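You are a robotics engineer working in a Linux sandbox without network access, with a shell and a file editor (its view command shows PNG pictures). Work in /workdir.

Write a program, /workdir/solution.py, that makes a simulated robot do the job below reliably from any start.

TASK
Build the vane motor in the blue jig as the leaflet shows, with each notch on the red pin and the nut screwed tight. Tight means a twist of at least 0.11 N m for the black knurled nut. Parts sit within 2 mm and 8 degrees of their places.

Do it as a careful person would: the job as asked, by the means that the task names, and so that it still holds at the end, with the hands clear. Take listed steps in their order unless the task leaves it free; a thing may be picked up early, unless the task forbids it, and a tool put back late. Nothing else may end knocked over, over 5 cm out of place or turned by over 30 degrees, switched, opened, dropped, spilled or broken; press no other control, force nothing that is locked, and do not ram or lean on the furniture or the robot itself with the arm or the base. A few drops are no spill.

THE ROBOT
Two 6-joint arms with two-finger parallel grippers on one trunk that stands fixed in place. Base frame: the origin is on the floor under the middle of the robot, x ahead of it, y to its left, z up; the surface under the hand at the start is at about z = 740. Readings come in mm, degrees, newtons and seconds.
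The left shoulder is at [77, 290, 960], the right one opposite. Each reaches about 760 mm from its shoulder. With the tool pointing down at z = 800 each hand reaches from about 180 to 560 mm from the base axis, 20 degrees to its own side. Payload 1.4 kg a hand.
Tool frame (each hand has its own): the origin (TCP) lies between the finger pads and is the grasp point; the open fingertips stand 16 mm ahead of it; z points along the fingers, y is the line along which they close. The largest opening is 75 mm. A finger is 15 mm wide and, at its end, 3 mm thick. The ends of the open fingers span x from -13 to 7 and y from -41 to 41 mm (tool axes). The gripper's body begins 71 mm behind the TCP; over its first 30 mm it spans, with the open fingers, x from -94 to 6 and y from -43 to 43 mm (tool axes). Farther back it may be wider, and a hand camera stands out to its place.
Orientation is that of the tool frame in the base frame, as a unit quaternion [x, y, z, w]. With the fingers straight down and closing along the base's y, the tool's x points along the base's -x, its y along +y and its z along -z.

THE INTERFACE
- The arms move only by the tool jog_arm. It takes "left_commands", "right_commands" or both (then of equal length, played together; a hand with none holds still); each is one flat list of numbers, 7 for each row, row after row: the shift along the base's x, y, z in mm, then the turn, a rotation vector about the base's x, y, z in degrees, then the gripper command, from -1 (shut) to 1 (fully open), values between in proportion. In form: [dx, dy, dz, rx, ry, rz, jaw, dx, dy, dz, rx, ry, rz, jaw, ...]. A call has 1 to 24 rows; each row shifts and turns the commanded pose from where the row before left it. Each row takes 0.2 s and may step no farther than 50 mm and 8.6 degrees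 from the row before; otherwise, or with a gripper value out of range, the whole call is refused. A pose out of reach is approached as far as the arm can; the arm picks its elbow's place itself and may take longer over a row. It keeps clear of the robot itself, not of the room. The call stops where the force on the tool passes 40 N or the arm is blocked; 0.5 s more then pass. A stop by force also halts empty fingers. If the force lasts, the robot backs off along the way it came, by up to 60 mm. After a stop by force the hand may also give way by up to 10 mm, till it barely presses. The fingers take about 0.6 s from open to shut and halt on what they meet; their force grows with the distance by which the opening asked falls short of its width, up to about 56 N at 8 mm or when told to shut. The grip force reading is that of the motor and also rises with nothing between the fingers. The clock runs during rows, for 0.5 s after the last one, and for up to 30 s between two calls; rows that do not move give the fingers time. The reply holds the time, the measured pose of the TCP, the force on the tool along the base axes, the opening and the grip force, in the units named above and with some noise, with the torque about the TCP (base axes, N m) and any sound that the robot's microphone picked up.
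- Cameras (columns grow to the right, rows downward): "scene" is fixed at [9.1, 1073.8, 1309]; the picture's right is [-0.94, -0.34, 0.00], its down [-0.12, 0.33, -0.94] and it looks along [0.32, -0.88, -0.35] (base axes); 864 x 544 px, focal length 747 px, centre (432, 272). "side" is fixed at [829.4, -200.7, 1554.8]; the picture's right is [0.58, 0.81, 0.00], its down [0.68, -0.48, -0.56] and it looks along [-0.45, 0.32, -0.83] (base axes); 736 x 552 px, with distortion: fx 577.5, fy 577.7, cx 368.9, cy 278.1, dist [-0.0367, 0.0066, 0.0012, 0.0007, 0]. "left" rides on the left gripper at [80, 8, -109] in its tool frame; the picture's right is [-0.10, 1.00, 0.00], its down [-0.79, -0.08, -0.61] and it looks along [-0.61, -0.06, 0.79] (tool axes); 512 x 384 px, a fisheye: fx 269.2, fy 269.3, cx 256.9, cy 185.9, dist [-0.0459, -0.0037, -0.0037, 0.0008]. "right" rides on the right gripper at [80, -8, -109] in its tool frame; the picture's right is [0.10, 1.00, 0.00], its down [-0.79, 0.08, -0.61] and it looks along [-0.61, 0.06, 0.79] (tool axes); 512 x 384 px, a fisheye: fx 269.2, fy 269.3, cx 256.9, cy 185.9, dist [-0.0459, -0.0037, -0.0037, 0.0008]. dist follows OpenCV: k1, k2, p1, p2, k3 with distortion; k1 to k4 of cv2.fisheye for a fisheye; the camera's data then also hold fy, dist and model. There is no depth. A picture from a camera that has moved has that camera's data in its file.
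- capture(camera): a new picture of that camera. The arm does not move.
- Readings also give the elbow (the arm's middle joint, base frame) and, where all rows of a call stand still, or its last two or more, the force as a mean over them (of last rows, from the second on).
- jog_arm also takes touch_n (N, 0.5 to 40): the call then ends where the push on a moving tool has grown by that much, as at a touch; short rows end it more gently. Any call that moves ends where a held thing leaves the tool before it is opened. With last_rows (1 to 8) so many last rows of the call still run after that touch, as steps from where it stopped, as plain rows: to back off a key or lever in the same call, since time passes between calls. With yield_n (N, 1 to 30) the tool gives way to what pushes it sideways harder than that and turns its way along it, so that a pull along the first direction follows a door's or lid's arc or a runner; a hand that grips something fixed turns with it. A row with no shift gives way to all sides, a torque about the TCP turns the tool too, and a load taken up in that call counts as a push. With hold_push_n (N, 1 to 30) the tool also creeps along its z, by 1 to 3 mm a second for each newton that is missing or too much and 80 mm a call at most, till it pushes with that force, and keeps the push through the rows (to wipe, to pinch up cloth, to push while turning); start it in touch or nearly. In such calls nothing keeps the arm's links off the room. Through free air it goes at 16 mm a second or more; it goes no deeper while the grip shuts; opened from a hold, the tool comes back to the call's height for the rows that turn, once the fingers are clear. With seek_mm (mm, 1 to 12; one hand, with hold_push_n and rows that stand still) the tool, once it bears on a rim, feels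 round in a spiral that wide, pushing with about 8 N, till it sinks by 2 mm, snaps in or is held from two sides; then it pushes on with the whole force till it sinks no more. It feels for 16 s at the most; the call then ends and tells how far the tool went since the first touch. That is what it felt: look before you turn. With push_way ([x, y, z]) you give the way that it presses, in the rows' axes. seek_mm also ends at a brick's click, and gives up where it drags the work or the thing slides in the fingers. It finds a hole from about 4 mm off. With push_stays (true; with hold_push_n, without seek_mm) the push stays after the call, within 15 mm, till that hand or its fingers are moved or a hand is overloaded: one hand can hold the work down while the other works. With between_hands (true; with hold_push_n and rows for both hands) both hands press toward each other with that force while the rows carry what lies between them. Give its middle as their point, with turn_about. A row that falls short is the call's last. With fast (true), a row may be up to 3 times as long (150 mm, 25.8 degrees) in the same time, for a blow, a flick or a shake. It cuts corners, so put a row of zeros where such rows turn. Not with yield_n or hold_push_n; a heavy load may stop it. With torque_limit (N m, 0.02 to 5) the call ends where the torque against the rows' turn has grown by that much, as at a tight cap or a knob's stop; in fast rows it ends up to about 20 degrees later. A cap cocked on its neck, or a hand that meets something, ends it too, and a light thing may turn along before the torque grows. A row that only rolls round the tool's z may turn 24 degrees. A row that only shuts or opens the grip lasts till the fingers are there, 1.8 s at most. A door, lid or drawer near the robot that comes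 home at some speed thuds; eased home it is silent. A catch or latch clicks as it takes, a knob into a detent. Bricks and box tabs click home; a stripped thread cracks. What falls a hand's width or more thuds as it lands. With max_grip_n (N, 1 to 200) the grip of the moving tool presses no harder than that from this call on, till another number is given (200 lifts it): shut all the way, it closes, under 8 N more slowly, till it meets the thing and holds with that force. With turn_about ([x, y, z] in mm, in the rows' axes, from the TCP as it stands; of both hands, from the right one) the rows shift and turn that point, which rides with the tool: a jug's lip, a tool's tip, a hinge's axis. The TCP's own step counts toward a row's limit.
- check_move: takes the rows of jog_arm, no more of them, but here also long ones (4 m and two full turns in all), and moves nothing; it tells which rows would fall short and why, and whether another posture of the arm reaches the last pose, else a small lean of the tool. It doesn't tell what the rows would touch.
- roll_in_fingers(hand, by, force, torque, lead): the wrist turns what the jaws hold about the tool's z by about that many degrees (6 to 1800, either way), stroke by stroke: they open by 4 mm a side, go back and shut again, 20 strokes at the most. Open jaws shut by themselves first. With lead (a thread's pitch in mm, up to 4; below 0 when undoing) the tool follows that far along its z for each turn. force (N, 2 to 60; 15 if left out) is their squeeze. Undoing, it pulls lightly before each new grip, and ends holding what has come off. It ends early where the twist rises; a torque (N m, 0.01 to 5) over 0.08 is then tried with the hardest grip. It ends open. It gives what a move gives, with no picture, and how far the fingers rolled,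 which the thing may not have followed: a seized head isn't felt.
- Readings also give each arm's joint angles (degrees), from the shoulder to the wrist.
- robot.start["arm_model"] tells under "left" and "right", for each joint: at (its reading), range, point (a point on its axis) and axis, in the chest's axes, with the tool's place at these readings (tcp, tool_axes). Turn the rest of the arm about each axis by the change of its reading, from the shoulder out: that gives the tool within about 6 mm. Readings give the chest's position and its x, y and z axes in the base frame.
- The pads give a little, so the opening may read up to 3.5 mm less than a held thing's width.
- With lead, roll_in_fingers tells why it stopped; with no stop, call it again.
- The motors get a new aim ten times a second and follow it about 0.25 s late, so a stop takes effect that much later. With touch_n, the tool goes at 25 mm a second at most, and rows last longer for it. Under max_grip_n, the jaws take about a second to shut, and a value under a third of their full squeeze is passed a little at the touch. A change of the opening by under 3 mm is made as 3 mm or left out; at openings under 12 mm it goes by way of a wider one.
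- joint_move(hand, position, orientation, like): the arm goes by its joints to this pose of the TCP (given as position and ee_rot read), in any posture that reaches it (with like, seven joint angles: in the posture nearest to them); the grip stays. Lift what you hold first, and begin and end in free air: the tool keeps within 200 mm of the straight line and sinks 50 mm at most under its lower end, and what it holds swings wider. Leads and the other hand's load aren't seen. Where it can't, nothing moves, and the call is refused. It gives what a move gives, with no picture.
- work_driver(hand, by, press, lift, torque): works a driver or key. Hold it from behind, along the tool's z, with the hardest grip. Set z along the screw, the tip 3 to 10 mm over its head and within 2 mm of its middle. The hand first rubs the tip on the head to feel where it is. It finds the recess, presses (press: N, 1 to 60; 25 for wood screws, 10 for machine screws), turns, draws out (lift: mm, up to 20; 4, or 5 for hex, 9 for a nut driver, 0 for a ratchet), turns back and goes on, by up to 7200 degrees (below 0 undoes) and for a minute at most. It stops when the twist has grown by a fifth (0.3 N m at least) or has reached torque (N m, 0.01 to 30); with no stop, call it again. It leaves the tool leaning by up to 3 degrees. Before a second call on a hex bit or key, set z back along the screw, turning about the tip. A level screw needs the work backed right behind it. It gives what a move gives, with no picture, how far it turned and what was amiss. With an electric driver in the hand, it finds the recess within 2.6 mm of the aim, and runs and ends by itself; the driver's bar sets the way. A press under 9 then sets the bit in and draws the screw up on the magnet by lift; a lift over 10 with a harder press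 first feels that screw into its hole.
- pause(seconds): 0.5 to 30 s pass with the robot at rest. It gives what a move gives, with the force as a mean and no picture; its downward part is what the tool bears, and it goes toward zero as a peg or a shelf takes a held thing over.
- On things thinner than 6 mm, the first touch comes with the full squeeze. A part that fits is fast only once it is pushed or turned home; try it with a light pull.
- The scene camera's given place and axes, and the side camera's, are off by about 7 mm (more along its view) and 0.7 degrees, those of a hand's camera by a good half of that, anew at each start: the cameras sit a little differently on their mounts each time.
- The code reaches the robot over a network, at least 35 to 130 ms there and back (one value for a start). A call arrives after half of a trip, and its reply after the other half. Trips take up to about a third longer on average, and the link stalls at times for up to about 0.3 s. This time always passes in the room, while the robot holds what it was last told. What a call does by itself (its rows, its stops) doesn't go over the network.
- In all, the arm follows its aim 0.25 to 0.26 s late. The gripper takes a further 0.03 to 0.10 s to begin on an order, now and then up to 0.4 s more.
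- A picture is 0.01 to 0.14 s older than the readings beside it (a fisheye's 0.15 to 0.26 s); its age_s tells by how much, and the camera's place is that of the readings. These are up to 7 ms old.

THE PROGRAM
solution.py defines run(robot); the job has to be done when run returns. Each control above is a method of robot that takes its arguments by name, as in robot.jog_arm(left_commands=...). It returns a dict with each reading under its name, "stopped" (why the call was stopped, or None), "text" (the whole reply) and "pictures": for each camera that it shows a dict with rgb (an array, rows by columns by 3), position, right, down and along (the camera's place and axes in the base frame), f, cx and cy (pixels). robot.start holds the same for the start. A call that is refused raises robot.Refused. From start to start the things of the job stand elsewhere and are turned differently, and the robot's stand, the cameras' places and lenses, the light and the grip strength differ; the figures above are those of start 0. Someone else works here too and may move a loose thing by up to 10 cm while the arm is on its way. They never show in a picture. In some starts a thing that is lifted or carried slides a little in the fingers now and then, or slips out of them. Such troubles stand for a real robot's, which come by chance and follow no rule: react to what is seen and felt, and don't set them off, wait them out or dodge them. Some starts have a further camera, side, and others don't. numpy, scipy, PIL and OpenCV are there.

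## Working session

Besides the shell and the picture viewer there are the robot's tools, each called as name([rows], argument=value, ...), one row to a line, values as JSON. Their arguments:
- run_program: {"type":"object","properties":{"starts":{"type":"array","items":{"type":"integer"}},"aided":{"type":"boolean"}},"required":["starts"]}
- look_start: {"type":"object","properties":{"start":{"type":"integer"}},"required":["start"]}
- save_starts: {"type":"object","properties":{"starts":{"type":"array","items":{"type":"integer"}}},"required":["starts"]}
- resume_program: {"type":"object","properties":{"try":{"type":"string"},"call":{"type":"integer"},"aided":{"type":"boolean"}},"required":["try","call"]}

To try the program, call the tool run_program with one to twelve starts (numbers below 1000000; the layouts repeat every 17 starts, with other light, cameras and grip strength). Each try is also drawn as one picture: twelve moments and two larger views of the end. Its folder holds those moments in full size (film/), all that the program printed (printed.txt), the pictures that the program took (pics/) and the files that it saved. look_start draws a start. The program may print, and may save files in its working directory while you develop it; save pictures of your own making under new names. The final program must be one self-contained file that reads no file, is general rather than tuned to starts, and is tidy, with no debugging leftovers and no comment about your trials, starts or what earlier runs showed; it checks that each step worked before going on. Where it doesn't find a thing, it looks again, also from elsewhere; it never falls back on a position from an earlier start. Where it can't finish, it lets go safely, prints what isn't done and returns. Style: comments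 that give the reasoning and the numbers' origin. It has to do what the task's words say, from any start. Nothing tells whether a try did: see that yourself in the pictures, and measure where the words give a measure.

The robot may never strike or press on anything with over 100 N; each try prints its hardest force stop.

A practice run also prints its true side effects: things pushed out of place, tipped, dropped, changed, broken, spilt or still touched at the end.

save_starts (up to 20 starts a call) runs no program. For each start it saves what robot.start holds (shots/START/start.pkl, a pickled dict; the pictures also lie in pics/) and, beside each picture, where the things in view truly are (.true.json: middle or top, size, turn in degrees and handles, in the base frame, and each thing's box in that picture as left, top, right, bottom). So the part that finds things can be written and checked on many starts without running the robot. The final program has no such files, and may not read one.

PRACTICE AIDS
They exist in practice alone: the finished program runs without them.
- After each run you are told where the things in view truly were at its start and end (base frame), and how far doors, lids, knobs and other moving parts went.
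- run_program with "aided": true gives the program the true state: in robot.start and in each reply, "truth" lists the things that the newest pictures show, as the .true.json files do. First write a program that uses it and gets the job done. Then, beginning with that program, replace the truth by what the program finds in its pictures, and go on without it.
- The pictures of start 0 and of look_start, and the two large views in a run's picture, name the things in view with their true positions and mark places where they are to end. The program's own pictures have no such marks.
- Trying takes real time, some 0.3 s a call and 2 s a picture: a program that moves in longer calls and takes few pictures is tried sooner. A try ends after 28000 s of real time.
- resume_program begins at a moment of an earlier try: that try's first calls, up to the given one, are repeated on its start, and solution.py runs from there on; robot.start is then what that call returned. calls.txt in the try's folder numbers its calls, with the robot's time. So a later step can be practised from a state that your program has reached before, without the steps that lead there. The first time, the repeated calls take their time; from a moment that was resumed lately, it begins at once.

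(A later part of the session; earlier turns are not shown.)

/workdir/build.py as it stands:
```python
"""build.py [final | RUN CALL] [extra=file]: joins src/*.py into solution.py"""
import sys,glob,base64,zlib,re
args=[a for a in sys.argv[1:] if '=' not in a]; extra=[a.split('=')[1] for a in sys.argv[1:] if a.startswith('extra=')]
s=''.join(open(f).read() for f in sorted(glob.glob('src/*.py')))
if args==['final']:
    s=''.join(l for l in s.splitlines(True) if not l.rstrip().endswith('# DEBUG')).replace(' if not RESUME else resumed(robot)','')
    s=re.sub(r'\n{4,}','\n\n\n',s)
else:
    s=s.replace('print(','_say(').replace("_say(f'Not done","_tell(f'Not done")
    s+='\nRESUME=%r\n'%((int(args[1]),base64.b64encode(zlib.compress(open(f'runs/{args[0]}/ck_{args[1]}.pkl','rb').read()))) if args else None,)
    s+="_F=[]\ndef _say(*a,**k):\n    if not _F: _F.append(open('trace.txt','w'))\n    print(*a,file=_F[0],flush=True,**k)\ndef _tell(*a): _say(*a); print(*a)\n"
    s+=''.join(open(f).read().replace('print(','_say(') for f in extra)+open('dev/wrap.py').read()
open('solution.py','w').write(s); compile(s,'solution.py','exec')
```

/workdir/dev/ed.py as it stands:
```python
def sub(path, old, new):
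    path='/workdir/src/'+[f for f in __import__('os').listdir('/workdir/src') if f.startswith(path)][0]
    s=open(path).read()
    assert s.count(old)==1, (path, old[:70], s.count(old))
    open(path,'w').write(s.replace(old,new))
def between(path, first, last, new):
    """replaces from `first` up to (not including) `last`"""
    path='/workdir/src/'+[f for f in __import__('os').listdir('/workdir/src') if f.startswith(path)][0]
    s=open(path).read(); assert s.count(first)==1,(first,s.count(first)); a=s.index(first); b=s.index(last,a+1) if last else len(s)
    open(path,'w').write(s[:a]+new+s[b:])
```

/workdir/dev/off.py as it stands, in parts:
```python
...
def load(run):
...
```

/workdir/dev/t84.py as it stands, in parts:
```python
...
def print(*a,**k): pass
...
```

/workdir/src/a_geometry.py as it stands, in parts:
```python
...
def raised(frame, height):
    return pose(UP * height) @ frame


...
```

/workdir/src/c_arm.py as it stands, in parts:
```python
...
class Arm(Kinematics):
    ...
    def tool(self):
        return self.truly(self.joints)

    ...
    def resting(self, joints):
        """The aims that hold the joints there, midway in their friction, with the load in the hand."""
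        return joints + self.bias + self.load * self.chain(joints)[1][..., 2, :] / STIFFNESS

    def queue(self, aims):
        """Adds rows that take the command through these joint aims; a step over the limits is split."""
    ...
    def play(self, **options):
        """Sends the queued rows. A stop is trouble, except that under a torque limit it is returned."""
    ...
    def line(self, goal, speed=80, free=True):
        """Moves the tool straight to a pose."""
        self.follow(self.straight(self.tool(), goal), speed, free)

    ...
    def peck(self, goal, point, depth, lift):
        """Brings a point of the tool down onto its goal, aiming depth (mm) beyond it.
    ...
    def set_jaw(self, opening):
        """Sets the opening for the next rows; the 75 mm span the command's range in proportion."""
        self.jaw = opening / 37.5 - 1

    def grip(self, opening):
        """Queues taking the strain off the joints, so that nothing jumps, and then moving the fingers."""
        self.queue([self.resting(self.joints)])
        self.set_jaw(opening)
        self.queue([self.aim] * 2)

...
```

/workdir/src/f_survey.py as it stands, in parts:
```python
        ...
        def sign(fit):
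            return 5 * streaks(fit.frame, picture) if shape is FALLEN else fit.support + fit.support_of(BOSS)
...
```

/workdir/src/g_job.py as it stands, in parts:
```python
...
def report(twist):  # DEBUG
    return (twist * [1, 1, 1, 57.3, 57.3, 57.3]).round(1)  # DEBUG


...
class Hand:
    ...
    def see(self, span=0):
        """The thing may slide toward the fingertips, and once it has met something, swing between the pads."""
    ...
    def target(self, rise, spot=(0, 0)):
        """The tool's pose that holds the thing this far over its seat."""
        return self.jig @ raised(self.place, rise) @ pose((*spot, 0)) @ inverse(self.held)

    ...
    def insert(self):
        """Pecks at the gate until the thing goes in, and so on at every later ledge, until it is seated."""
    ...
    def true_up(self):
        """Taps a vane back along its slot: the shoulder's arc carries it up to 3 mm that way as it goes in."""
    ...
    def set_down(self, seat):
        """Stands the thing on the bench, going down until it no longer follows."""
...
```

View /workdir/pics/f.png

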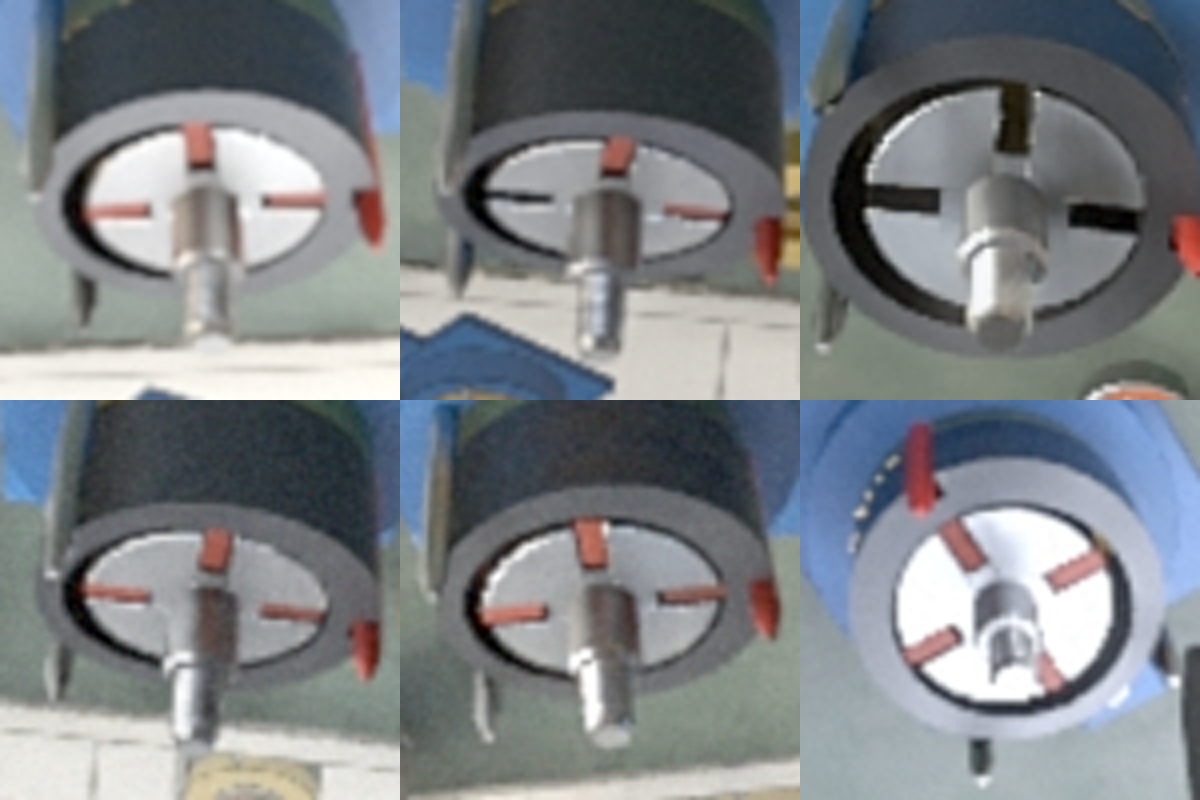

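```bash
cd /workdir && cat > dev/t106.py <<'E'
"""length of the letting-go call against the kick"""
import pickle,numpy as np,collections
D=pickle.load(open('/tmp/held_vanes.pkl','rb')); by=collections.defaultdict(list)
for d in D:
    if d['final'] is not None: by[d['run']].append(d)
out=[]
for run,L in by.items():
    s,log,notes=pickle.load(open('runs/'+run+'/log.pkl','rb')); ex=[]
    for d in L:
        i,bb,t,cam,tilt=d['seq'][-1]; u=d['final']/np.linalg.norm(d['final'])
        j=next(j for j in range(i,len(log)) if log[j][0]=='jog_arm'); rows=np.reshape(log[j][1][d['hand']+'_commands'],(-1,7))
        prev=log[j-1][2]
        out.append((run,d['call'],round(np.linalg.norm(d['final'])-t[:2]@u),len(rows),prev.get('clock'),log[j][2]['clock'],np.linalg.norm(rows[0,:3]).round(1),rows[:5,6].round(2).tolist(),[k for k in prev][:8]))
    del log
pickle.dump(out,open('/tmp/lg.pkl','wb')); print(out[0])
E
python3 dev/t106.py; sed -n 165,200p runs/052_start288/calls.txt | cut -c1-150
```

```text
('030_start169', 210, 0, 9, None, 413.2, np.float64(6.0), [-1.0, -0.68, -0.68, -0.68, -0.68], ['stopped', 'text', 'taken', 'truth', 'pictures'])
165 319.3 s capture
166 322.5 s jog_arm
167 322.5 s capture
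168 328.0 s jog_arm
169 328.1 s capture
170 331.5 s jog_arm
171 331.5 s capture
172 333.8 s jog_arm
173 335.2 s jog_arm
174 335.2 s capture
175 341.1 s jog_arm
176 343.3 s jog_arm
177 343.3 s capture
178 345.3 s jog_arm
179 345.3 s capture
180 347.6 s jog_arm
181 347.6 s capture
182 350.4 s jog_arm
183 352.0 s jog_arm
184 352.1 s capture
185 357.8 s jog_arm
186 360.5 s jog_arm
187 360.6 s capture
188 365.6 s jog_arm
189 365.7 s capture
190 369.1 s jog_arm
191 369.1 s capture
192 371.4 s jog_arm
193 373.4 s jog_arm
194 374.8 s jog_arm
195 374.8 s capture
196 380.0 s jog_arm
197 380.1 s capture
198 382.1 s jog_arm
199 382.1 s capture
200 384.4 s jog_arm
```

```bash
cd /workdir && python3 - <<'E'
import pickle,numpy as np,collections,re
D=pickle.load(open('/tmp/held_vanes.pkl','rb')); by=collections.defaultdict(list)
for d in D:
    if d['final'] is not None: by[d['run']].append(d)
out=[]; shown=0
for run,L in by.items():
    s,log,notes=pickle.load(open('runs/'+run+'/log.pkl','rb')); ex=[]
    clk={int(a):float(b) for a,b in re.findall(r'^(\d+) (\S+) s',open('runs/'+run+'/calls.txt').read(),re.M)}
    for d in L:
        i,bb,t,cam,tilt=d['seq'][-1]; u=d['final']/np.linalg.norm(d['final'])
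        j=next(j for j in range(i,len(log)) if log[j][0]=='jog_arm'); rows=np.reshape(log[j][1][d['hand']+'_commands'],(-1,7))
        if not shown: print(log[j][2]['text'][:300],log[j-1][2]['taken'],rows.round(1)); shown=1
        ex.append((round(np.linalg.norm(d['final'])-t[:2]@u),clk[j+1]-clk[j]-0.2*len(rows)-0.5,np.linalg.norm(rows[0,:3]),run,d['call']))
    m=np.median([e[1] for e in ex]); out+=[(e[0],round(e[1],2),round(e[1]-m,2),round(e[2],1),*e[3:]) for e in ex]
    del log
print(sorted(collections.Counter(round(o[2],1) for o in out).items()))
for o in out:
    if o[0]>=2: print(o)
print(np.percentile([o[3] for o in out],[5,25,50,75,95]))
E
```

```text
clock: 413.2
left_position: [414.1, 139.5, 846.6]
left_ee_rot: [0.006, 0.999, -0.023, 0.039]
left_ft_force: [-0.4, 0.4, -0.8]
left_mean force: [-0.53, 0.5, -2.05]
left_ft_torque: [0.0, -0.04, -0.02]
left_grip_width: 11.8
left_finger_force: 0.2
left_joint angles: [21.7, 34.9, 0.0, 89.1, 50.8, 89.2, 2  [[ 2.7 -1.2  5.2 -0.4 -1.   0.1 -1. ]
 [ 0.   0.   0.   0.   0.   0.  -0.7]
 [ 0.   0.   0.   0.   0.   0.  -0.7]
 [ 3.  -1.2  6.5 -0.3 -0.8  0.  -0.7]
 [-0.2  0.1 10.1  0.   0.   0.  -0.7]
 [-0.2  0.1 10.1 -0.  -0.  -0.  -0.7]
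 [-0.2  0.1  5.1 -0.  -0.  -0.  -0.7]
 [ 0.   0.   0.   0.   0.   0.  -0.7]
 [ 0.   0.   0.   0.   0.   0.  -0.7]]
[(np.float64(-0.3), 3), (np.float64(-0.2), 38), (np.float64(-0.1), 20), (np.float64(-0.0), 219), (np.float64(0.1), 30), (np.float64(0.2), 23), (np.float64(0.3), 2), (np.float64(0.4), 2)]
(2, 0.6, np.float64(0.05), np.float64(8.8), '030_start177', 175)
(2, 0.6, np.float64(0.0), np.float64(8.9), '032_start201', 226)
(2, 0.5, np.float64(0.0), np.float64(3.9), '034_start218', 117)
(3, 0.5, np.float64(-0.0), np.float64(6.7), '047_start254', 223)
(2, 0.6, np.float64(0.1), np.float64(10.5), '050_start272', 139)
(2, 0.5, np.float64(-0.05), np.float64(6.0), '052_start288', 167)
(2, 0.7, np.float64(0.15), np.float64(1.2), '052_start288', 187)
(2, 0.7, np.float64(0.05), np.float64(3.8), '052_start290', 178)
(2, 0.6, np.float64(0.05), np.float64(7.0), '052_start291', 191)
(3, 0.6, np.float64(0.0), np.float64(4.5), '052_start292', 125)
(2, 0.5, np.float64(0.0), np.float64(7.3), '052_start299', 203)
[3.  5.7 6.9 8.4 9.9]
```

```bash
cd /workdir && python3 - <<'E'
import sys; sys.path.insert(0,'dev')
from ed import sub,between
between('g','    def true_up(self):','    def set_down(self, seat):','''    def true_up(self):
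        """Taps a vane along its slot to the inner end, which lies half a millimetre from its place.

        Nothing guides it that way, and the shoulder's arc carries it up to 3 mm as it goes in.
        """
        inner = -0.5 * np.sign(self.place[:2, 0] @ self.place[:2, 3])
        for _ in range(4):
            miss = self.miss()
            print('  true', report(miss), inner)  # DEBUG
            if abs(miss[0] - inner) < 0.6 and miss[2] < self.seat.loose + 1:
                return
            self.arm.peck(self.target(min(miss[2], self.seat.aim + 1), (inner, 0)), self.held[:3, 3], 0, False)
            self.see()

''')
sub('g','''        arm.grip(opening)
        arm.line(raised(arm.tool(), max(25''','''        arm.grip(opening)
        arm.play()  # the fingers may begin half a second late, and a moving hand would fling the thing
        arm.line(raised(arm.tool(), max(25''')
sub('c','''        self.queue([self.resting(self.joints)])
        self.set_jaw(opening)''','''        self.queue([self.resting(self.joints)] * 2)
        self.set_jaw(opening)''')
E
python3 build.py && cp -r src src_bak19
```

```text
(no output)
```

run_program(starts=[304,305,306,307,308,309,313,314,315,317,318,320], aided=true)

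```text
start 304: the program ran to its end; ended at 918 s after 457 calls; force stops 0; side effects: none; picture: runs/053_start304/film.png
truly, at the start (base frame, mm): ball bearing middle [301.0, -20.0, 744.0], turned -74.0 degrees; bronze end plate middle [338.0, 223.0, 745.0], turned -100.0 degrees; ball bearing middle [352.0, -192.0, 744.0], turned -75.0 degrees; bronze end plate middle [512.0, 182.0, 745.0], turned 41.0 degrees; dark motor cylinder middle [325.0, 137.0, 752.0], turned -95.0 degrees; slotted rotor middle [436.0, -112.0, 778.0], turned 30.0 degrees; fibre vane middle [481.0, -21.0, 755.0], turned -78.0 degrees; fibre vane middle [448.0, -28.0, 755.0], turned -78.0 degrees; fibre vane middle [414.0, -35.0, 755.0], turned -78.0 degrees; fibre vane middle [381.0, -42.0, 755.0], turned -78.0 degrees; black knurled nut middle [554.0, -119.0, 748.0], turned -174.0 degrees; nylon parts holder middle [459.0, -25.0, 756.0], turned 102.0 degrees; fine P400 sanding disc middle [540.0, 373.0, 761.0], turned 115.0 degrees; leaflet middle [701.0, -20.0, 873.0], turned -90.0 degrees
truly, at the end (base frame, mm): ball bearing middle [450.0, 100.0, 765.0], turned 16.0 degrees; bronze end plate middle [450.0, 100.0, 769.0], turned -90.0 degrees; ball bearing middle [450.0, 100.0, 807.0], turned -124.0 degrees; bronze end plate middle [450.0, 100.0, 803.0], turned -90.0 degrees; dark motor cylinder middle [451.0, 100.0, 786.0], turned -90.0 degrees; slotted rotor middle [450.0, 100.0, 786.0], turned -4.0 degrees; fibre vane middle [435.0, 101.0, 785.0], turned 176.0 degrees; fibre vane middle [449.0, 84.0, 785.0], turned -94.0 degrees; fibre vane middle [468.0, 98.0, 785.0], turned -3.0 degrees; fibre vane middle [451.0, 115.0, 785.0], turned 86.0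 degrees; black knurled nut middle [450.0, 100.0, 819.0], turned -177.0 degrees; yellow-taped bundle middle [135.0, -480.0, 758.0], turned -179.0 degrees; red-taped bundle middle [65.0, -480.0, 758.0], turned -180.0 degrees; blue tray middle [370.0, 572.0, 771.0], turned -90.0 degrees; fine P400 sanding disc middle [540.0, 373.0, 761.0], turned 115.0 degrees; wooden bar holder middle [553.0, 572.0, 768.0], turned -90.0 degrees
truly, parts that move: brown tube carton left bottom flap turns from 90 (shut) to 0 (open) degrees: 0 at the start, 0 to 0 on the way, 0 at the end
calls 457 cpu 176

start 305: the program ran to its end; ended at 802 s after 386 calls; force stops 0; side effects: none; picture: runs/053_start305/film.png
truly, at the start (base frame, mm): ball bearing middle [471.0, 80.0, 744.0], turned -60.0 degrees; bronze end plate middle [257.0, 227.0, 745.0], turned -89.0 degrees; ball bearing middle [226.0, 4.0, 744.0], turned -119.0 degrees; bronze end plate middle [341.0, 296.0, 745.0], turned 99.0 degrees; dark motor cylinder middle [476.0, 163.0, 752.0], turned -170.0 degrees; slotted rotor middle [393.0, -97.0, 778.0], turned 179.0 degrees; fibre vane middle [403.0, -14.0, 755.0], turned -81.0 degrees; fibre vane middle [369.0, -19.0, 755.0], turned -81.0 degrees; fibre vane middle [336.0, -24.0, 755.0], turned -81.0 degrees; fibre vane middle [302.0, -29.0, 755.0], turned -81.0 degrees; black knurled nut middle [276.0, 113.0, 748.0], turned 69.0 degrees; nylon parts holder middle [381.0, -17.0, 756.0], turned 99.0 degrees; leaflet middle [635.0, 98.0, 873.0], turned -94.0 degrees; fine P400 sanding disc middle [490.0, 423.0, 761.0], turned 115.0 degrees
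truly, at the end (base frame, mm): ball bearing middle [400.0, 150.0, 765.0], turned 92.0 degrees; bronze end plate middle [400.0, 150.0, 769.0], turned -90.0 degrees; ball bearing middle [400.0, 150.0, 807.0], turned 52.0 degrees; bronze end plate middle [400.0, 150.0, 803.0], turned -89.0 degrees; dark motor cylinder middle [400.0, 150.0, 786.0], turned -91.0 degrees; slotted rotor middle [400.0, 150.0, 786.0], turned -4.0 degrees; fibre vane middle [385.0, 151.0, 785.0], turned -4.0 degrees; fibre vane middle [414.0, 149.0, 785.0], turned -4.0 degrees; fibre vane middle [401.0, 165.0, 785.0], turned 86.0 degrees; fibre vane middle [399.0, 135.0, 785.0], turned -94.0 degrees; black knurled nut middle [400.0, 150.0, 819.0], turned 155.0 degrees; yellow-taped bundle middle [85.0, -430.0, 758.0], turned -179.0 degrees; fine P400 sanding disc middle [490.0, 423.0, 761.0], turned 115.0 degrees; red-taped bundle middle [15.0, -430.0, 758.0], turned -180.0 degrees; blue tray middle [320.0, 622.0, 771.0], turned -90.0 degrees; nylon parts holder middle [380.0, -17.0, 756.0], turned 99.0 degrees
calls 386 cpu 173

start 306: the program ran to its end; ended at 1050 s after 527 calls; force stops 0; side effects: none; picture: runs/053_start306/film.png
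truly, at the start (base frame, mm): ball bearing middle [503.0, -141.0, 744.0], turned -51.0 degrees; bronze end plate middle [451.0, 224.0, 745.0], turned -91.0 degrees; ball bearing middle [331.0, -7.0, 744.0], turned 112.0 degrees; bronze end plate middle [552.0, 177.0, 745.0], turned -141.0 degrees; dark motor cylinder middle [399.0, 75.0, 752.0], turned 69.0 degrees; slotted rotor middle [322.0, 137.0, 778.0], turned -178.0 degrees; fibre vane middle [543.0, -56.0, 755.0], turned -102.0 degrees; fibre vane middle [510.0, -49.0, 755.0], turned -102.0 degrees; fibre vane middle [477.0, -42.0, 755.0], turned -102.0 degrees; fibre vane middle [443.0, -35.0, 755.0], turned -102.0 degrees; black knurled nut middle [581.0, -177.0, 748.0], turned 7.0 degrees; nylon parts holder middle [522.0, -52.0, 756.0], turned 78.0 degrees; yellow-taped bundle middle [185.0, -480.0, 758.0], turned -179.0 degrees; red-taped bundle middle [115.0, -480.0, 758.0], turned -180.0 degrees
truly, at the end (base frame, mm): ball bearing middle [500.0, 100.0, 807.0], turned 43.0 degrees; bronze end plate middle [500.0, 100.0, 769.0], turned -90.0 degrees; ball bearing middle [500.0, 100.0, 765.0], turned -111.0 degrees; bronze end plate middle [500.0, 100.0, 803.0], turned -89.0 degrees; dark motor cylinder middle [501.0, 100.0, 786.0], turned -89.0 degrees; slotted rotor middle [500.0, 100.0, 786.0], turned -94.0 degrees; fibre vane middle [499.0, 84.0, 785.0], turned -94.0 degrees; fibre vane middle [485.0, 101.0, 785.0], turned 175.0 degrees; fibre vane middle [501.0, 115.0, 785.0], turned -95.0 degrees; fibre vane middle [515.0, 99.0, 785.0], turned -4.0 degrees; black knurled nut middle [500.0, 100.0, 819.0], turned 82.0 degrees; yellow-taped bundle middle [185.0, -480.0, 758.0], turned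 -179.0 degrees; red-taped bundle middle [115.0, -480.0, 758.0], turned -180.0 degrees; blue-taped bundle middle [45.0, -480.0, 758.0], turned 179.0 degrees; blue tray middle [420.0, 572.0, 771.0], turned -90.0 degrees; fine P400 sanding disc middle [590.0, 373.0, 761.0], turned 115.0 degrees
calls 527 cpu 215

start 307: the program ran to its end; ended at 1056 s after 501 calls; force stops 0; side effects: none; picture: runs/053_start307/film.png
truly, at the start (base frame, mm): ball bearing middle [321.0, -99.0, 744.0], turned -117.0 degrees; bronze end plate middle [358.0, 225.0, 745.0], turned -86.0 degrees; ball bearing middle [454.0, -171.0, 744.0], turned 55.0 degrees; bronze end plate middle [586.0, 158.0, 745.0], turned -17.0 degrees; dark motor cylinder middle [395.0, 93.0, 752.0], turned -53.0 degrees; slotted rotor middle [578.0, -128.0, 778.0], turned 1.0 degrees; fibre vane middle [525.0, -30.0, 755.0], turned -91.0 degrees; fibre vane middle [491.0, -29.0, 755.0], turned -91.0 degrees; fibre vane middle [457.0, -28.0, 755.0], turned -91.0 degrees; fibre vane middle [423.0, -27.0, 755.0], turned -91.0 degrees; black knurled nut middle [495.0, 192.0, 748.0], turned 79.0 degrees; nylon parts holder middle [503.0, -29.0, 756.0], turned 89.0 degrees; fine P400 sanding disc middle [590.0, 373.0, 761.0], turned 115.0 degrees
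truly, at the end (base frame, mm): ball bearing middle [500.0, 100.0, 765.0], turned -22.0 degrees; bronze end plate middle [500.0, 100.0, 769.0], turned -90.0 degrees; ball bearing middle [500.0, 100.0, 807.0], turned 148.0 degrees; bronze end plate middle [500.0, 100.0, 803.0], turned -89.0 degrees; dark motor cylinder middle [501.0, 100.0, 786.0], turned -90.0 degrees; slotted rotor middle [500.0, 100.0, 786.0], turned 86.0 degrees; fibre vane middle [498.0, 83.0, 785.0], turned 86.0 degrees; fibre vane middle [484.0, 101.0, 785.0], turned 176.0 degrees; fibre vane middle [515.0, 99.0, 785.0], turned -4.0 degrees; fibre vane middle [501.0, 115.0, 785.0], turned 86.0 degrees; black knurled nut middle [500.0, 100.0, 819.0], turned -152.0 degrees; yellow-taped bundle middle [185.0, -480.0, 758.0], turned -179.0 degrees; red-taped bundle middle [115.0, -480.0, 758.0], turned -180.0 degrees; blue-taped bundle middle [45.0, -480.0, 758.0], turned 179.0 degrees; blue tray middle [420.0, 572.0, 771.0], turned -90.0 degrees; fine P400 sanding disc middle [590.0, 373.0, 761.0], turned 115.0 degrees
truly, parts that move: brown tube carton left bottom flap turns from 90 (shut) to 0 (open) degrees: 0 at the start, 0 to 0 on the way, 0 at the end; brown tube carton left wall turns from 90 (shut) to 0 (open) degrees: 2 at the start, 2 to 2 on the way, 2 at the end; brown tube carton left top flap turns from 90 (shut) to 0 (open) degrees: 0 at the start, 0 to 0 on the way, 0 at the end
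calls 501 cpu 223

start 308: the program ran to its end; ended at 1013 s after 531 calls; force stops 0; side effects: none; picture: runs/053_start308/film.png
truly, at the start (base frame, mm): ball bearing middle [606.0, -93.0, 744.0], turned 19.0 degrees; bronze end plate middle [458.0, 66.0, 745.0], turned -85.0 degrees; ball bearing middle [370.0, -82.0, 744.0], turned -81.0 degrees; bronze end plate middle [595.0, 93.0, 745.0], turned -5.0 degrees; dark motor cylinder middle [571.0, 9.0, 752.0], turned 49.0 degrees; slotted rotor middle [380.0, 1.0, 778.0], turned 178.0 degrees; fibre vane middle [495.0, -202.0, 755.0], turned -109.0 degrees; fibre vane middle [463.0, -190.0, 755.0], turned -109.0 degrees; fibre vane middle [431.0, -179.0, 755.0], turned -109.0 degrees; fibre vane middle [399.0, -168.0, 755.0], turned -109.0 degrees; black knurled nut middle [487.0, -297.0, 748.0], turned 28.0 degrees; blue tray middle [420.0, 422.0, 771.0], turned -90.0 degrees; nylon parts holder middle [475.0, -194.0, 756.0], turned 71.0 degrees; wooden bar holder middle [603.0, 422.0, 768.0], turned -90.0 degrees; fine P400 sanding disc middle [590.0, 223.0, 761.0], turned 115.0 degrees
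truly, at the end (base frame, mm): ball bearing middle [500.0, -50.0, 807.0], turned 71.0 degrees; bronze end plate middle [500.0, -50.0, 769.0], turned -90.0 degrees; ball bearing middle [500.0, -50.0, 765.0], turned 9.0 degrees; bronze end plate middle [500.0, -50.0, 803.0], turned -91.0 degrees; dark motor cylinder middle [500.0, -50.0, 786.0], turned -90.0 degrees; slotted rotor middle [500.0, -50.0, 786.0], turned 176.0 degrees; fibre vane middle [516.0, -51.0, 785.0], turned 176.0 degrees; fibre vane middle [485.0, -49.0, 785.0], turned 177.0 degrees; fibre vane middle [499.0, -65.0, 785.0], turned 86.0 degrees; fibre vane middle [501.0, -35.0, 785.0], turned -93.0 degrees; black knurled nut middle [500.0, -50.0, 819.0], turned -167.0 degrees; blue tray middle [420.0, 422.0, 771.0], turned -90.0 degrees; nylon parts holder middle [474.0, -194.0, 756.0], turned 71.0 degrees; yellow-taped bundle middle [185.0, -630.0, 758.0], turned -179.0 degrees; red-taped bundle middle [115.0, -630.0, 758.0], turned -180.0 degrees; fine P400 sanding disc middle [590.0, 223.0, 761.0], turned 115.0 degrees
calls 531 cpu 206

start 309: the program ran to its end; ended at 1186 s after 611 calls; force stops 0; side effects: none; picture: runs/053_start309/film.png
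truly, at the start (base frame, mm): ball bearing middle [430.0, -280.0, 744.0], turned 125.0 degrees; bronze end plate middle [443.0, 110.0, 745.0], turned -68.0 degrees; ball bearing middle [545.0, 40.0, 744.0], turned -153.0 degrees; bronze end plate middle [527.0, 127.0, 745.0], turned -89.0 degrees; dark motor cylinder middle [376.0, -5.0, 752.0], turned -25.0 degrees; slotted rotor middle [296.0, -176.0, 778.0], turned -91.0 degrees; fibre vane middle [454.0, -170.0, 755.0], turned -88.0 degrees; fibre vane middle [420.0, -172.0, 755.0], turned -88.0 degrees; fibre vane middle [386.0, -173.0, 755.0], turned -88.0 degrees; fibre vane middle [352.0, -174.0, 755.0], turned -88.0 degrees; black knurled nut middle [272.0, -35.0, 748.0], turned 94.0 degrees; blue tray middle [370.0, 472.0, 771.0], turned -90.0 degrees; nylon parts holder middle [432.0, -171.0, 756.0], turned 92.0 degrees; wooden bar holder middle [553.0, 472.0, 768.0], turned -90.0 degrees; fine P400 sanding disc middle [540.0, 273.0, 761.0], turned 115.0 degrees; leaflet middle [693.0, -49.0, 873.0], turned -91.0 degrees
truly, at the end (base frame, mm): ball bearing middle [450.0, 0.0, 765.0], turned -145.0 degrees; bronze end plate middle [450.0, 0.0, 769.0], turned -90.0 degrees; ball bearing middle [450.0, 0.0, 807.0], turned 113.0 degrees; bronze end plate middle [450.0, 0.0, 803.0], turned -90.0 degrees; dark motor cylinder middle [450.0, 0.0, 786.0], turned -89.0 degrees; slotted rotor middle [450.0, 0.0, 786.0], turned -4.0 degrees; fibre vane middle [466.0, -2.0, 785.0], turned 176.0 degrees; fibre vane middle [449.0, -15.0, 785.0], turned -95.0 degrees; fibre vane middle [435.0, 1.0, 785.0], turned 176.0 degrees; fibre vane middle [451.0, 15.0, 785.0], turned -94.0 degrees; black knurled nut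 middle [450.0, 0.0, 819.0], turned -179.0 degrees; blue tray middle [370.0, 472.0, 771.0], turned -90.0 degrees; nylon parts holder middle [431.0, -171.0, 756.0], turned 92.0 degrees; yellow-taped bundle middle [135.0, -580.0, 758.0], turned -179.0 degrees; fine P400 sanding disc middle [540.0, 273.0, 761.0], turned 115.0 degrees; red-taped bundle middle [65.0, -580.0, 758.0], turned -180.0 degrees
calls 611 cpu 197

start 313: the program ran to its end; ended at 792 s after 388 calls; force stops 0; side effects: none; picture: runs/053_start313/film.png
truly, at the start (base frame, mm): ball bearing middle [543.0, 148.0, 744.0], turned -94.0 degrees; bronze end plate middle [439.0, 205.0, 745.0], turned -78.0 degrees; ball bearing middle [372.0, 25.0, 744.0], turned -138.0 degrees; bronze end plate middle [540.0, 63.0, 745.0], turned 125.0 degrees; dark motor cylinder middle [273.0, 35.0, 752.0], turned -19.0 degrees; slotted rotor middle [362.0, 47.0, 778.0], turned 123.0 degrees; fibre vane middle [477.0, -74.0, 755.0], turned -102.0 degrees; fibre vane middle [444.0, -67.0, 755.0], turned -102.0 degrees; fibre vane middle [411.0, -60.0, 755.0], turned -102.0 degrees; fibre vane middle [377.0, -53.0, 755.0], turned -102.0 degrees; black knurled nut middle [387.0, -198.0, 748.0], turned 153.0 degrees; nylon parts holder middle [456.0, -70.0, 756.0], turned 78.0 degrees; fine P400 sanding disc middle [540.0, 373.0, 761.0], turned 115.0 degrees; leaflet middle [700.0, 37.0, 873.0], turned -90.0 degrees
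truly, at the end (base frame, mm): ball bearing middle [450.0, 100.0, 765.0], turned -102.0 degrees; bronze end plate middle [450.0, 100.0, 769.0], turned -90.0 degrees; ball bearing middle [450.0, 100.0, 807.0], turned -48.0 degrees; bronze end plate middle [450.0, 100.0, 803.0], turned -91.0 degrees; dark motor cylinder middle [450.0, 100.0, 786.0], turned -90.0 degrees; slotted rotor middle [450.0, 100.0, 786.0], turned 176.0 degrees; fibre vane middle [448.0, 84.0, 785.0], turned -94.0 degrees; fibre vane middle [435.0, 102.0, 785.0], turned 176.0 degrees; fibre vane middle [464.0, 99.0, 785.0], turned -4.0 degrees; fibre vane middle [451.0, 115.0, 785.0], turned 86.0 degrees; black knurled nut middle [450.0, 100.0, 819.0], turned -125.0 degrees; yellow-taped bundle middle [135.0, -480.0, 758.0], turned -179.0 degrees; red-taped bundle middle [65.0, -480.0, 758.0], turned -180.0 degrees; blue tray middle [370.0, 572.0, 771.0], turned -90.0 degrees; fine P400 sanding disc middle [540.0, 373.0, 761.0], turned 115.0 degrees; nylon parts holder middle [455.0, -69.0, 756.0], turned 78.0 degrees
calls 388 cpu 185

start 314: the program ran to its end; ended at 921 s after 415 calls; force stops 0; side effects: none; picture: runs/053_start314/film.png
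truly, at the start (base frame, mm): ball bearing middle [529.0, -197.0, 744.0], turned 69.0 degrees; bronze end plate middle [341.0, 217.0, 745.0], turned -70.0 degrees; ball bearing middle [411.0, 204.0, 744.0], turned -179.0 degrees; bronze end plate middle [493.0, 234.0, 745.0], turned 22.0 degrees; dark motor cylinder middle [537.0, 84.0, 752.0], turned 71.0 degrees; slotted rotor middle [319.0, 99.0, 778.0], turned 39.0 degrees; fibre vane middle [502.0, -41.0, 755.0], turned -106.0 degrees; fibre vane middle [469.0, -32.0, 755.0], turned -106.0 degrees; fibre vane middle [436.0, -23.0, 755.0], turned -106.0 degrees; fibre vane middle [403.0, -14.0, 755.0], turned -106.0 degrees; black knurled nut middle [306.0, -112.0, 748.0], turned 176.0 degrees; yellow-taped bundle middle [135.0, -480.0, 758.0], turned -179.0 degrees; red-taped bundle middle [65.0, -480.0, 758.0], turned -180.0 degrees; nylon parts holder middle [480.0, -35.0, 756.0], turned 74.0 degrees; blue-taped bundle middle [-5.0, -480.0, 758.0], turned 179.0 degrees; fine P400 sanding disc middle [540.0, 373.0, 761.0], turned 115.0 degrees
truly, at the end (base frame, mm): ball bearing middle [450.0, 100.0, 807.0], turned 161.0 degrees; bronze end plate middle [450.0, 100.0, 769.0], turned -91.0 degrees; ball bearing middle [450.0, 100.0, 765.0], turned -87.0 degrees; bronze end plate middle [450.0, 100.0, 803.0], turned -89.0 degrees; dark motor cylinder middle [451.0, 100.0, 786.0], turned -91.0 degrees; slotted rotor middle [450.0, 100.0, 786.0], turned 176.0 degrees; fibre vane middle [435.0, 101.0, 785.0], turned 176.0 degrees; fibre vane middle [465.0, 99.0, 785.0], turned 176.0 degrees; fibre vane middle [449.0, 85.0, 785.0], turned 86.0 degrees; fibre vane middle [451.0, 115.0, 785.0], turned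 86.0 degrees; black knurled nut middle [450.0, 100.0, 819.0], turned -98.0 degrees; yellow-taped bundle middle [135.0, -480.0, 758.0], turned -179.0 degrees; red-taped bundle middle [65.0, -480.0, 758.0], turned -180.0 degrees; blue tray middle [370.0, 572.0, 771.0], turned -90.0 degrees; fine P400 sanding disc middle [540.0, 373.0, 761.0], turned 115.0 degrees; wooden bar holder middle [553.0, 572.0, 768.0], turned -90.0 degrees
truly, parts that move: brown tube carton left bottom flap turns from 90 (shut) to 0 (open) degrees: 0 at the start, 0 to 0 on the way, 0 at the end
calls 415 cpu 217

start 315: the program ran to its end; ended at 595 s after 281 calls; force stops 0; side effects: none; picture: runs/053_start315/film.png
truly, at the start (base frame, mm): ball bearing middle [298.0, -234.0, 744.0], turned 157.0 degrees; bronze end plate middle [258.0, 215.0, 745.0], turned -97.0 degrees; ball bearing middle [207.0, -13.0, 744.0], turned 155.0 degrees; bronze end plate middle [436.0, 67.0, 745.0], turned 48.0 degrees; dark motor cylinder middle [233.0, 128.0, 752.0], turned 156.0 degrees; slotted rotor middle [228.0, -102.0, 778.0], turned -169.0 degrees; fibre vane middle [392.0, -29.0, 755.0], turned -91.0 degrees; fibre vane middle [358.0, -29.0, 755.0], turned -91.0 degrees; fibre vane middle [324.0, -28.0, 755.0], turned -91.0 degrees; fibre vane middle [290.0, -27.0, 755.0], turned -91.0 degrees; black knurled nut middle [233.0, 52.0, 748.0], turned 56.0 degrees; nylon parts holder middle [370.0, -29.0, 756.0], turned 89.0 degrees; leaflet middle [599.0, 42.0, 873.0], turned -89.0 degrees; fine P400 sanding disc middle [440.0, 373.0, 761.0], turned 115.0 degrees; medium P240 sanding disc middle [585.0, 369.0, 761.0], turned 95.0 degrees
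truly, at the end (base frame, mm): ball bearing middle [350.0, 100.0, 765.0], turned -113.0 degrees; bronze end plate middle [350.0, 100.0, 769.0], turned -91.0 degrees; ball bearing middle [177.0, -67.0, 744.0], turned 155.0 degrees; bronze end plate middle [350.0, 100.0, 803.0], turned -90.0 degrees; dark motor cylinder middle [350.0, 100.0, 786.0], turned -90.0 degrees; slotted rotor middle [350.0, 100.0, 786.0], turned -90.0 degrees; fibre vane middle [364.0, 100.0, 785.0], turned 0.0 degrees; fibre vane middle [350.0, 85.0, 785.0], turned -90.0 degrees; fibre vane middle [336.0, 99.0, 785.0], turned 1.0 degrees; fibre vane middle [349.0, 116.0, 785.0], turned 90.0 degrees; black knurled nut middle [233.0, 52.0, 748.0], turned 56.0 degrees; fine P400 sanding disc middle [440.0, 373.0, 761.0], turned 115.0 degrees; blue tray middle [270.0, 572.0, 771.0], turned -90.0 degrees; yellow-taped bundle middle [35.0, -480.0, 758.0], turned -179.0 degrees; wooden bar holder middle [453.0, 572.0, 768.0], turned -90.0 degrees; medium P240 sanding disc middle [585.0, 369.0, 761.0], turned 95.0 degrees
Not done: fit the bearing, fit the nut, tighten the nut. Stopped because no arm can bring the bearing to the jig.
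calls 281 cpu 181

start 317: the program ran to its end; ended at 964 s after 530 calls; force stops 0; side effects: none; picture: runs/053_start317/film.png
truly, at the start (base frame, mm): ball bearing middle [539.0, 68.0, 744.0], turned -131.0 degrees; bronze end plate middle [403.0, 97.0, 745.0], turned -92.0 degrees; ball bearing middle [510.0, -241.0, 744.0], turned 85.0 degrees; bronze end plate middle [496.0, 135.0, 745.0], turned 96.0 degrees; dark motor cylinder middle [311.0, -25.0, 752.0], turned -40.0 degrees; slotted rotor middle [351.0, -216.0, 778.0], turned 86.0 degrees; fibre vane middle [411.0, -136.0, 755.0], turned -92.0 degrees; fibre vane middle [377.0, -134.0, 755.0], turned -92.0 degrees; fibre vane middle [343.0, -133.0, 755.0], turned -92.0 degrees; fibre vane middle [309.0, -131.0, 755.0], turned -92.0 degrees; black knurled nut middle [297.0, 62.0, 748.0], turned -173.0 degrees; nylon parts holder middle [389.0, -135.0, 756.0], turned 88.0 degrees; blue tray middle [370.0, 472.0, 771.0], turned -90.0 degrees; wooden bar holder middle [553.0, 472.0, 768.0], turned -90.0 degrees; fine P400 sanding disc middle [540.0, 273.0, 761.0], turned 115.0 degrees; leaflet middle [701.0, -42.0, 873.0], turned -89.0 degrees
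truly, at the end (base frame, mm): ball bearing middle [450.0, 0.0, 807.0], turned 123.0 degrees; bronze end plate middle [450.0, 0.0, 769.0], turned -90.0 degrees; ball bearing middle [450.0, 0.0, 765.0], turned 175.0 degrees; bronze end plate middle [450.0, 0.0, 803.0], turned -90.0 degrees; dark motor cylinder middle [450.0, 0.0, 786.0], turned -90.0 degrees; slotted rotor middle [450.0, 0.0, 786.0], turned 86.0 degrees; fibre vane middle [435.0, 1.0, 785.0], turned 177.0 degrees; fibre vane middle [465.0, -1.0, 785.0], turned 177.0 degrees; fibre vane middle [451.0, 15.0, 785.0], turned -93.0 degrees; fibre vane middle [449.0, -15.0, 785.0], turned -93.0 degrees; black knurled nut middle [450.0, 0.0, 819.0], turned -88.0 degrees; blue tray middle [370.0, 472.0, 771.0], turned -90.0 degrees; nylon parts holder middle [387.0, -134.0, 756.0], turned 88.0 degrees; yellow-taped bundle middle [135.0, -580.0, 758.0], turned -179.0 degrees; fine P400 sanding disc middle [540.0, 273.0, 761.0], turned 115.0 degrees; red-taped bundle middle [65.0, -580.0, 758.0], turned -180.0 degrees
calls 530 cpu 180

start 318: the program ran to its end; ended at 1208 s after 658 calls; force stops 0; side effects: none; picture: runs/053_start318/film.png
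truly, at the start (base frame, mm): ball bearing middle [390.0, 91.0, 744.0], turned 92.0 degrees; bronze end plate middle [449.0, 272.0, 745.0], turned -91.0 degrees; ball bearing middle [396.0, -88.0, 744.0], turned -131.0 degrees; bronze end plate middle [444.0, 163.0, 745.0], turned 116.0 degrees; dark motor cylinder middle [628.0, 179.0, 752.0], turned 109.0 degrees; slotted rotor middle [485.0, -170.0, 778.0], turned -29.0 degrees; fibre vane middle [493.0, 14.0, 755.0], turned -85.0 degrees; fibre vane middle [459.0, 11.0, 755.0], turned -85.0 degrees; fibre vane middle [425.0, 8.0, 755.0], turned -85.0 degrees; fibre vane middle [391.0, 5.0, 755.0], turned -85.0 degrees; black knurled nut middle [639.0, 30.0, 748.0], turned 23.0 degrees; yellow-taped bundle middle [235.0, -430.0, 758.0], turned -179.0 degrees; red-taped bundle middle [165.0, -430.0, 758.0], turned -180.0 degrees; blue-taped bundle middle [95.0, -430.0, 758.0], turned 179.0 degrees; nylon parts holder middle [471.0, 12.0, 756.0], turned 95.0 degrees; brown tube carton left top flap middle [-50.0, -447.0, 748.0], turned to 0.0 degrees (shut 90.0, open 0.0)
truly, at the end (base frame, mm): ball bearing middle [550.0, 150.0, 765.0], turned -176.0 degrees; bronze end plate middle [550.0, 150.0, 769.0], turned -90.0 degrees; ball bearing middle [550.0, 150.0, 809.0], turned 64.0 degrees; bronze end plate middle [550.0, 150.0, 805.0], turned -93.0 degrees; dark motor cylinder middle [550.0, 150.0, 786.0], turned -91.0 degrees; slotted rotor middle [550.0, 150.0, 787.0], turned -2.0 degrees; fibre vane middle [567.0, 149.0, 786.0], turned -2.0 degrees; fibre vane middle [542.0, 132.0, 800.0], turned -113.0 degrees; fibre vane middle [535.0, 151.0, 786.0], turned -2.0 degrees; fibre vane middle [551.0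, 165.0, 785.0], turned 87.0 degrees; black knurled nut middle [550.0, 149.0, 822.0], turned 92.0 degrees; yellow-taped bundle middle [235.0, -430.0, 758.0], turned -179.0 degrees; red-taped bundle middle [165.0, -430.0, 758.0], turned -180.0 degrees; blue-taped bundle middle [95.0, -430.0, 758.0], turned 179.0 degrees; brown tube carton left wall middle [-50.0, -360.0, 748.0], turned to 2.0 degrees (shut 90.0, open 0.0); brown tube carton left bottom flap middle [-50.0, -273.0, 748.0], turned to 0.0 degrees (shut 90.0, open 0.0)
truly, parts that move: brown tube carton left top flap turns from 90 (shut) to 0 (open) degrees: 0 at the start, 0 to 0 on the way, 0 at the end; brown tube carton left wall turns from 90 (shut) to 0 (open) degrees: 2 at the start, 2 to 2 on the way, 2 at the end; brown tube carton left bottom flap turns from 90 (shut) to 0 (open) degrees: 0 at the start, 0 to 0 on the way, 0 at the end
calls 658 cpu 213

start 320: the program ran to its end; ended at 942 s after 453 calls; force stops 0; side effects: none; picture: runs/053_start320/film.png
truly, at the start (base frame, mm): ball bearing middle [597.0, 179.0, 744.0], turned -121.0 degrees; bronze end plate middle [352.0, 271.0, 745.0], turned -86.0 degrees; ball bearing middle [339.0, 17.0, 744.0], turned -105.0 degrees; bronze end plate middle [557.0, 274.0, 745.0], turned -85.0 degrees; dark motor cylinder middle [391.0, 164.0, 752.0], turned -112.0 degrees; slotted rotor middle [525.0, 201.0, 778.0], turned 169.0 degrees; fibre vane middle [525.0, -4.0, 755.0], turned -74.0 degrees; fibre vane middle [492.0, -13.0, 755.0], turned -74.0 degrees; fibre vane middle [459.0, -22.0, 755.0], turned -74.0 degrees; fibre vane middle [427.0, -31.0, 755.0], turned -74.0 degrees; black knurled nut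 middle [568.0, -125.0, 748.0], turned 11.0 degrees; yellow-taped bundle middle [185.0, -430.0, 758.0], turned -179.0 degrees; red-taped bundle middle [115.0, -430.0, 758.0], turned -180.0 degrees; blue-taped bundle middle [45.0, -430.0, 758.0], turned 179.0 degrees; nylon parts holder middle [504.0, -10.0, 756.0], turned 106.0 degrees; leaflet middle [-40.0, -724.0, 873.0], turned -180.0 degrees
truly, at the end (base frame, mm): ball bearing middle [500.0, 150.0, 807.0], turned 2.0 degrees; bronze end plate middle [500.0, 150.0, 769.0], turned -90.0 degrees; ball bearing middle [500.0, 150.0, 765.0], turned -16.0 degrees; bronze end plate middle [500.0, 150.0, 803.0], turned -89.0 degrees; dark motor cylinder middle [500.0, 150.0, 786.0], turned -90.0 degrees; slotted rotor middle [500.0, 150.0, 786.0], turned 176.0 degrees; fibre vane middle [501.0, 165.0, 785.0], turned -94.0 degrees; fibre vane middle [484.0, 152.0, 785.0], turned -5.0 degrees; fibre vane middle [515.0, 149.0, 785.0], turned -4.0 degrees; fibre vane middle [499.0, 135.0, 785.0], turned -94.0 degrees; black knurled nut middle [500.0, 150.0, 819.0], turned 99.0 degrees; yellow-taped bundle middle [185.0, -430.0, 758.0], turned -179.0 degrees; red-taped bundle middle [115.0, -430.0, 758.0], turned -180.0 degrees; blue-taped bundle middle [45.0, -430.0, 758.0], turned 179.0 degrees; blue tray middle [420.0, 622.0, 771.0], turned -90.0 degrees; fine P400 sanding disc middle [590.0, 423.0, 761.0], turned 115.0 degrees
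calls 453 cpu 196
```

```bash
cd /workdir && ls && ls runs | tail -15 && python3 dev/t103.py 053 2>&1 | tail -40
```

```text
build.py
crops.py
dev
final_v1.py
lay.py
mont.py
old
pics
runs
shots
solution.py
src
src_bak10
src_bak11
src_bak12
src_bak13
src_bak14
src_bak15
src_bak16
src_bak17
src_bak18
src_bak19
src_bak6
src_bak7
src_bak8
src_bak9
start0
052_start299
052_start302
052_start303
053_start304
053_start305
053_start306
053_start307
053_start308
053_start309
053_start313
053_start314
053_start315
053_start317
053_start318
053_start320
053_start304 0: 18 18 18 | 90: 14 14 15 | 180: 15 15 15 | 270: 15 15 16
053_start305 0: 14 14 14 | 90: 15 15 15 | 180: 15 15 15 | 270: 15 15 15
053_start306 0: 14 14 15 | 90: 14 15 15 | 180: 14 14 15 | 270: 15 15 16
053_start307 0: 14 14 15 | 90: 14 15 15 | 180: 16 16 16 | 270: 17 17 17
053_start308 0: 14 16 16 | 90: 14 14 15 | 180: 15 15 15 | 270: 15 15 15
053_start309 0: 14 14 16 | 90: 14 14 15 | 180: 14 15 15 | 270: 15 15 15
053_start313 0: 14 14 14 | 90: 15 15 15 | 180: 15 15 15 | 270: 16 16 16
053_start314 0: 14 14 15 | 90: 15 15 15 | 180: 15 15 15 | 270: 15 15 15
053_start317 0: 14 14 15 | 90: 15 15 15 | 180: 14 15 15 | 270: 15 15 15
053_start318 0: 18 18 18 | 90: 15 15 15 | 180: 15 15 14
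053_start320 0: 14 14 15 | 90: 14 14 15 | 180: 16 16 16 | 270: 14 14 15
[(14, 19), (15, 18), (16, 3), (17, 1), (18, 2)]
[(14, 14), (15, 22), (16, 4), (17, 1), (18, 2)]
[(14, 3), (15, 30), (16, 7), (17, 1), (18, 2)]
```

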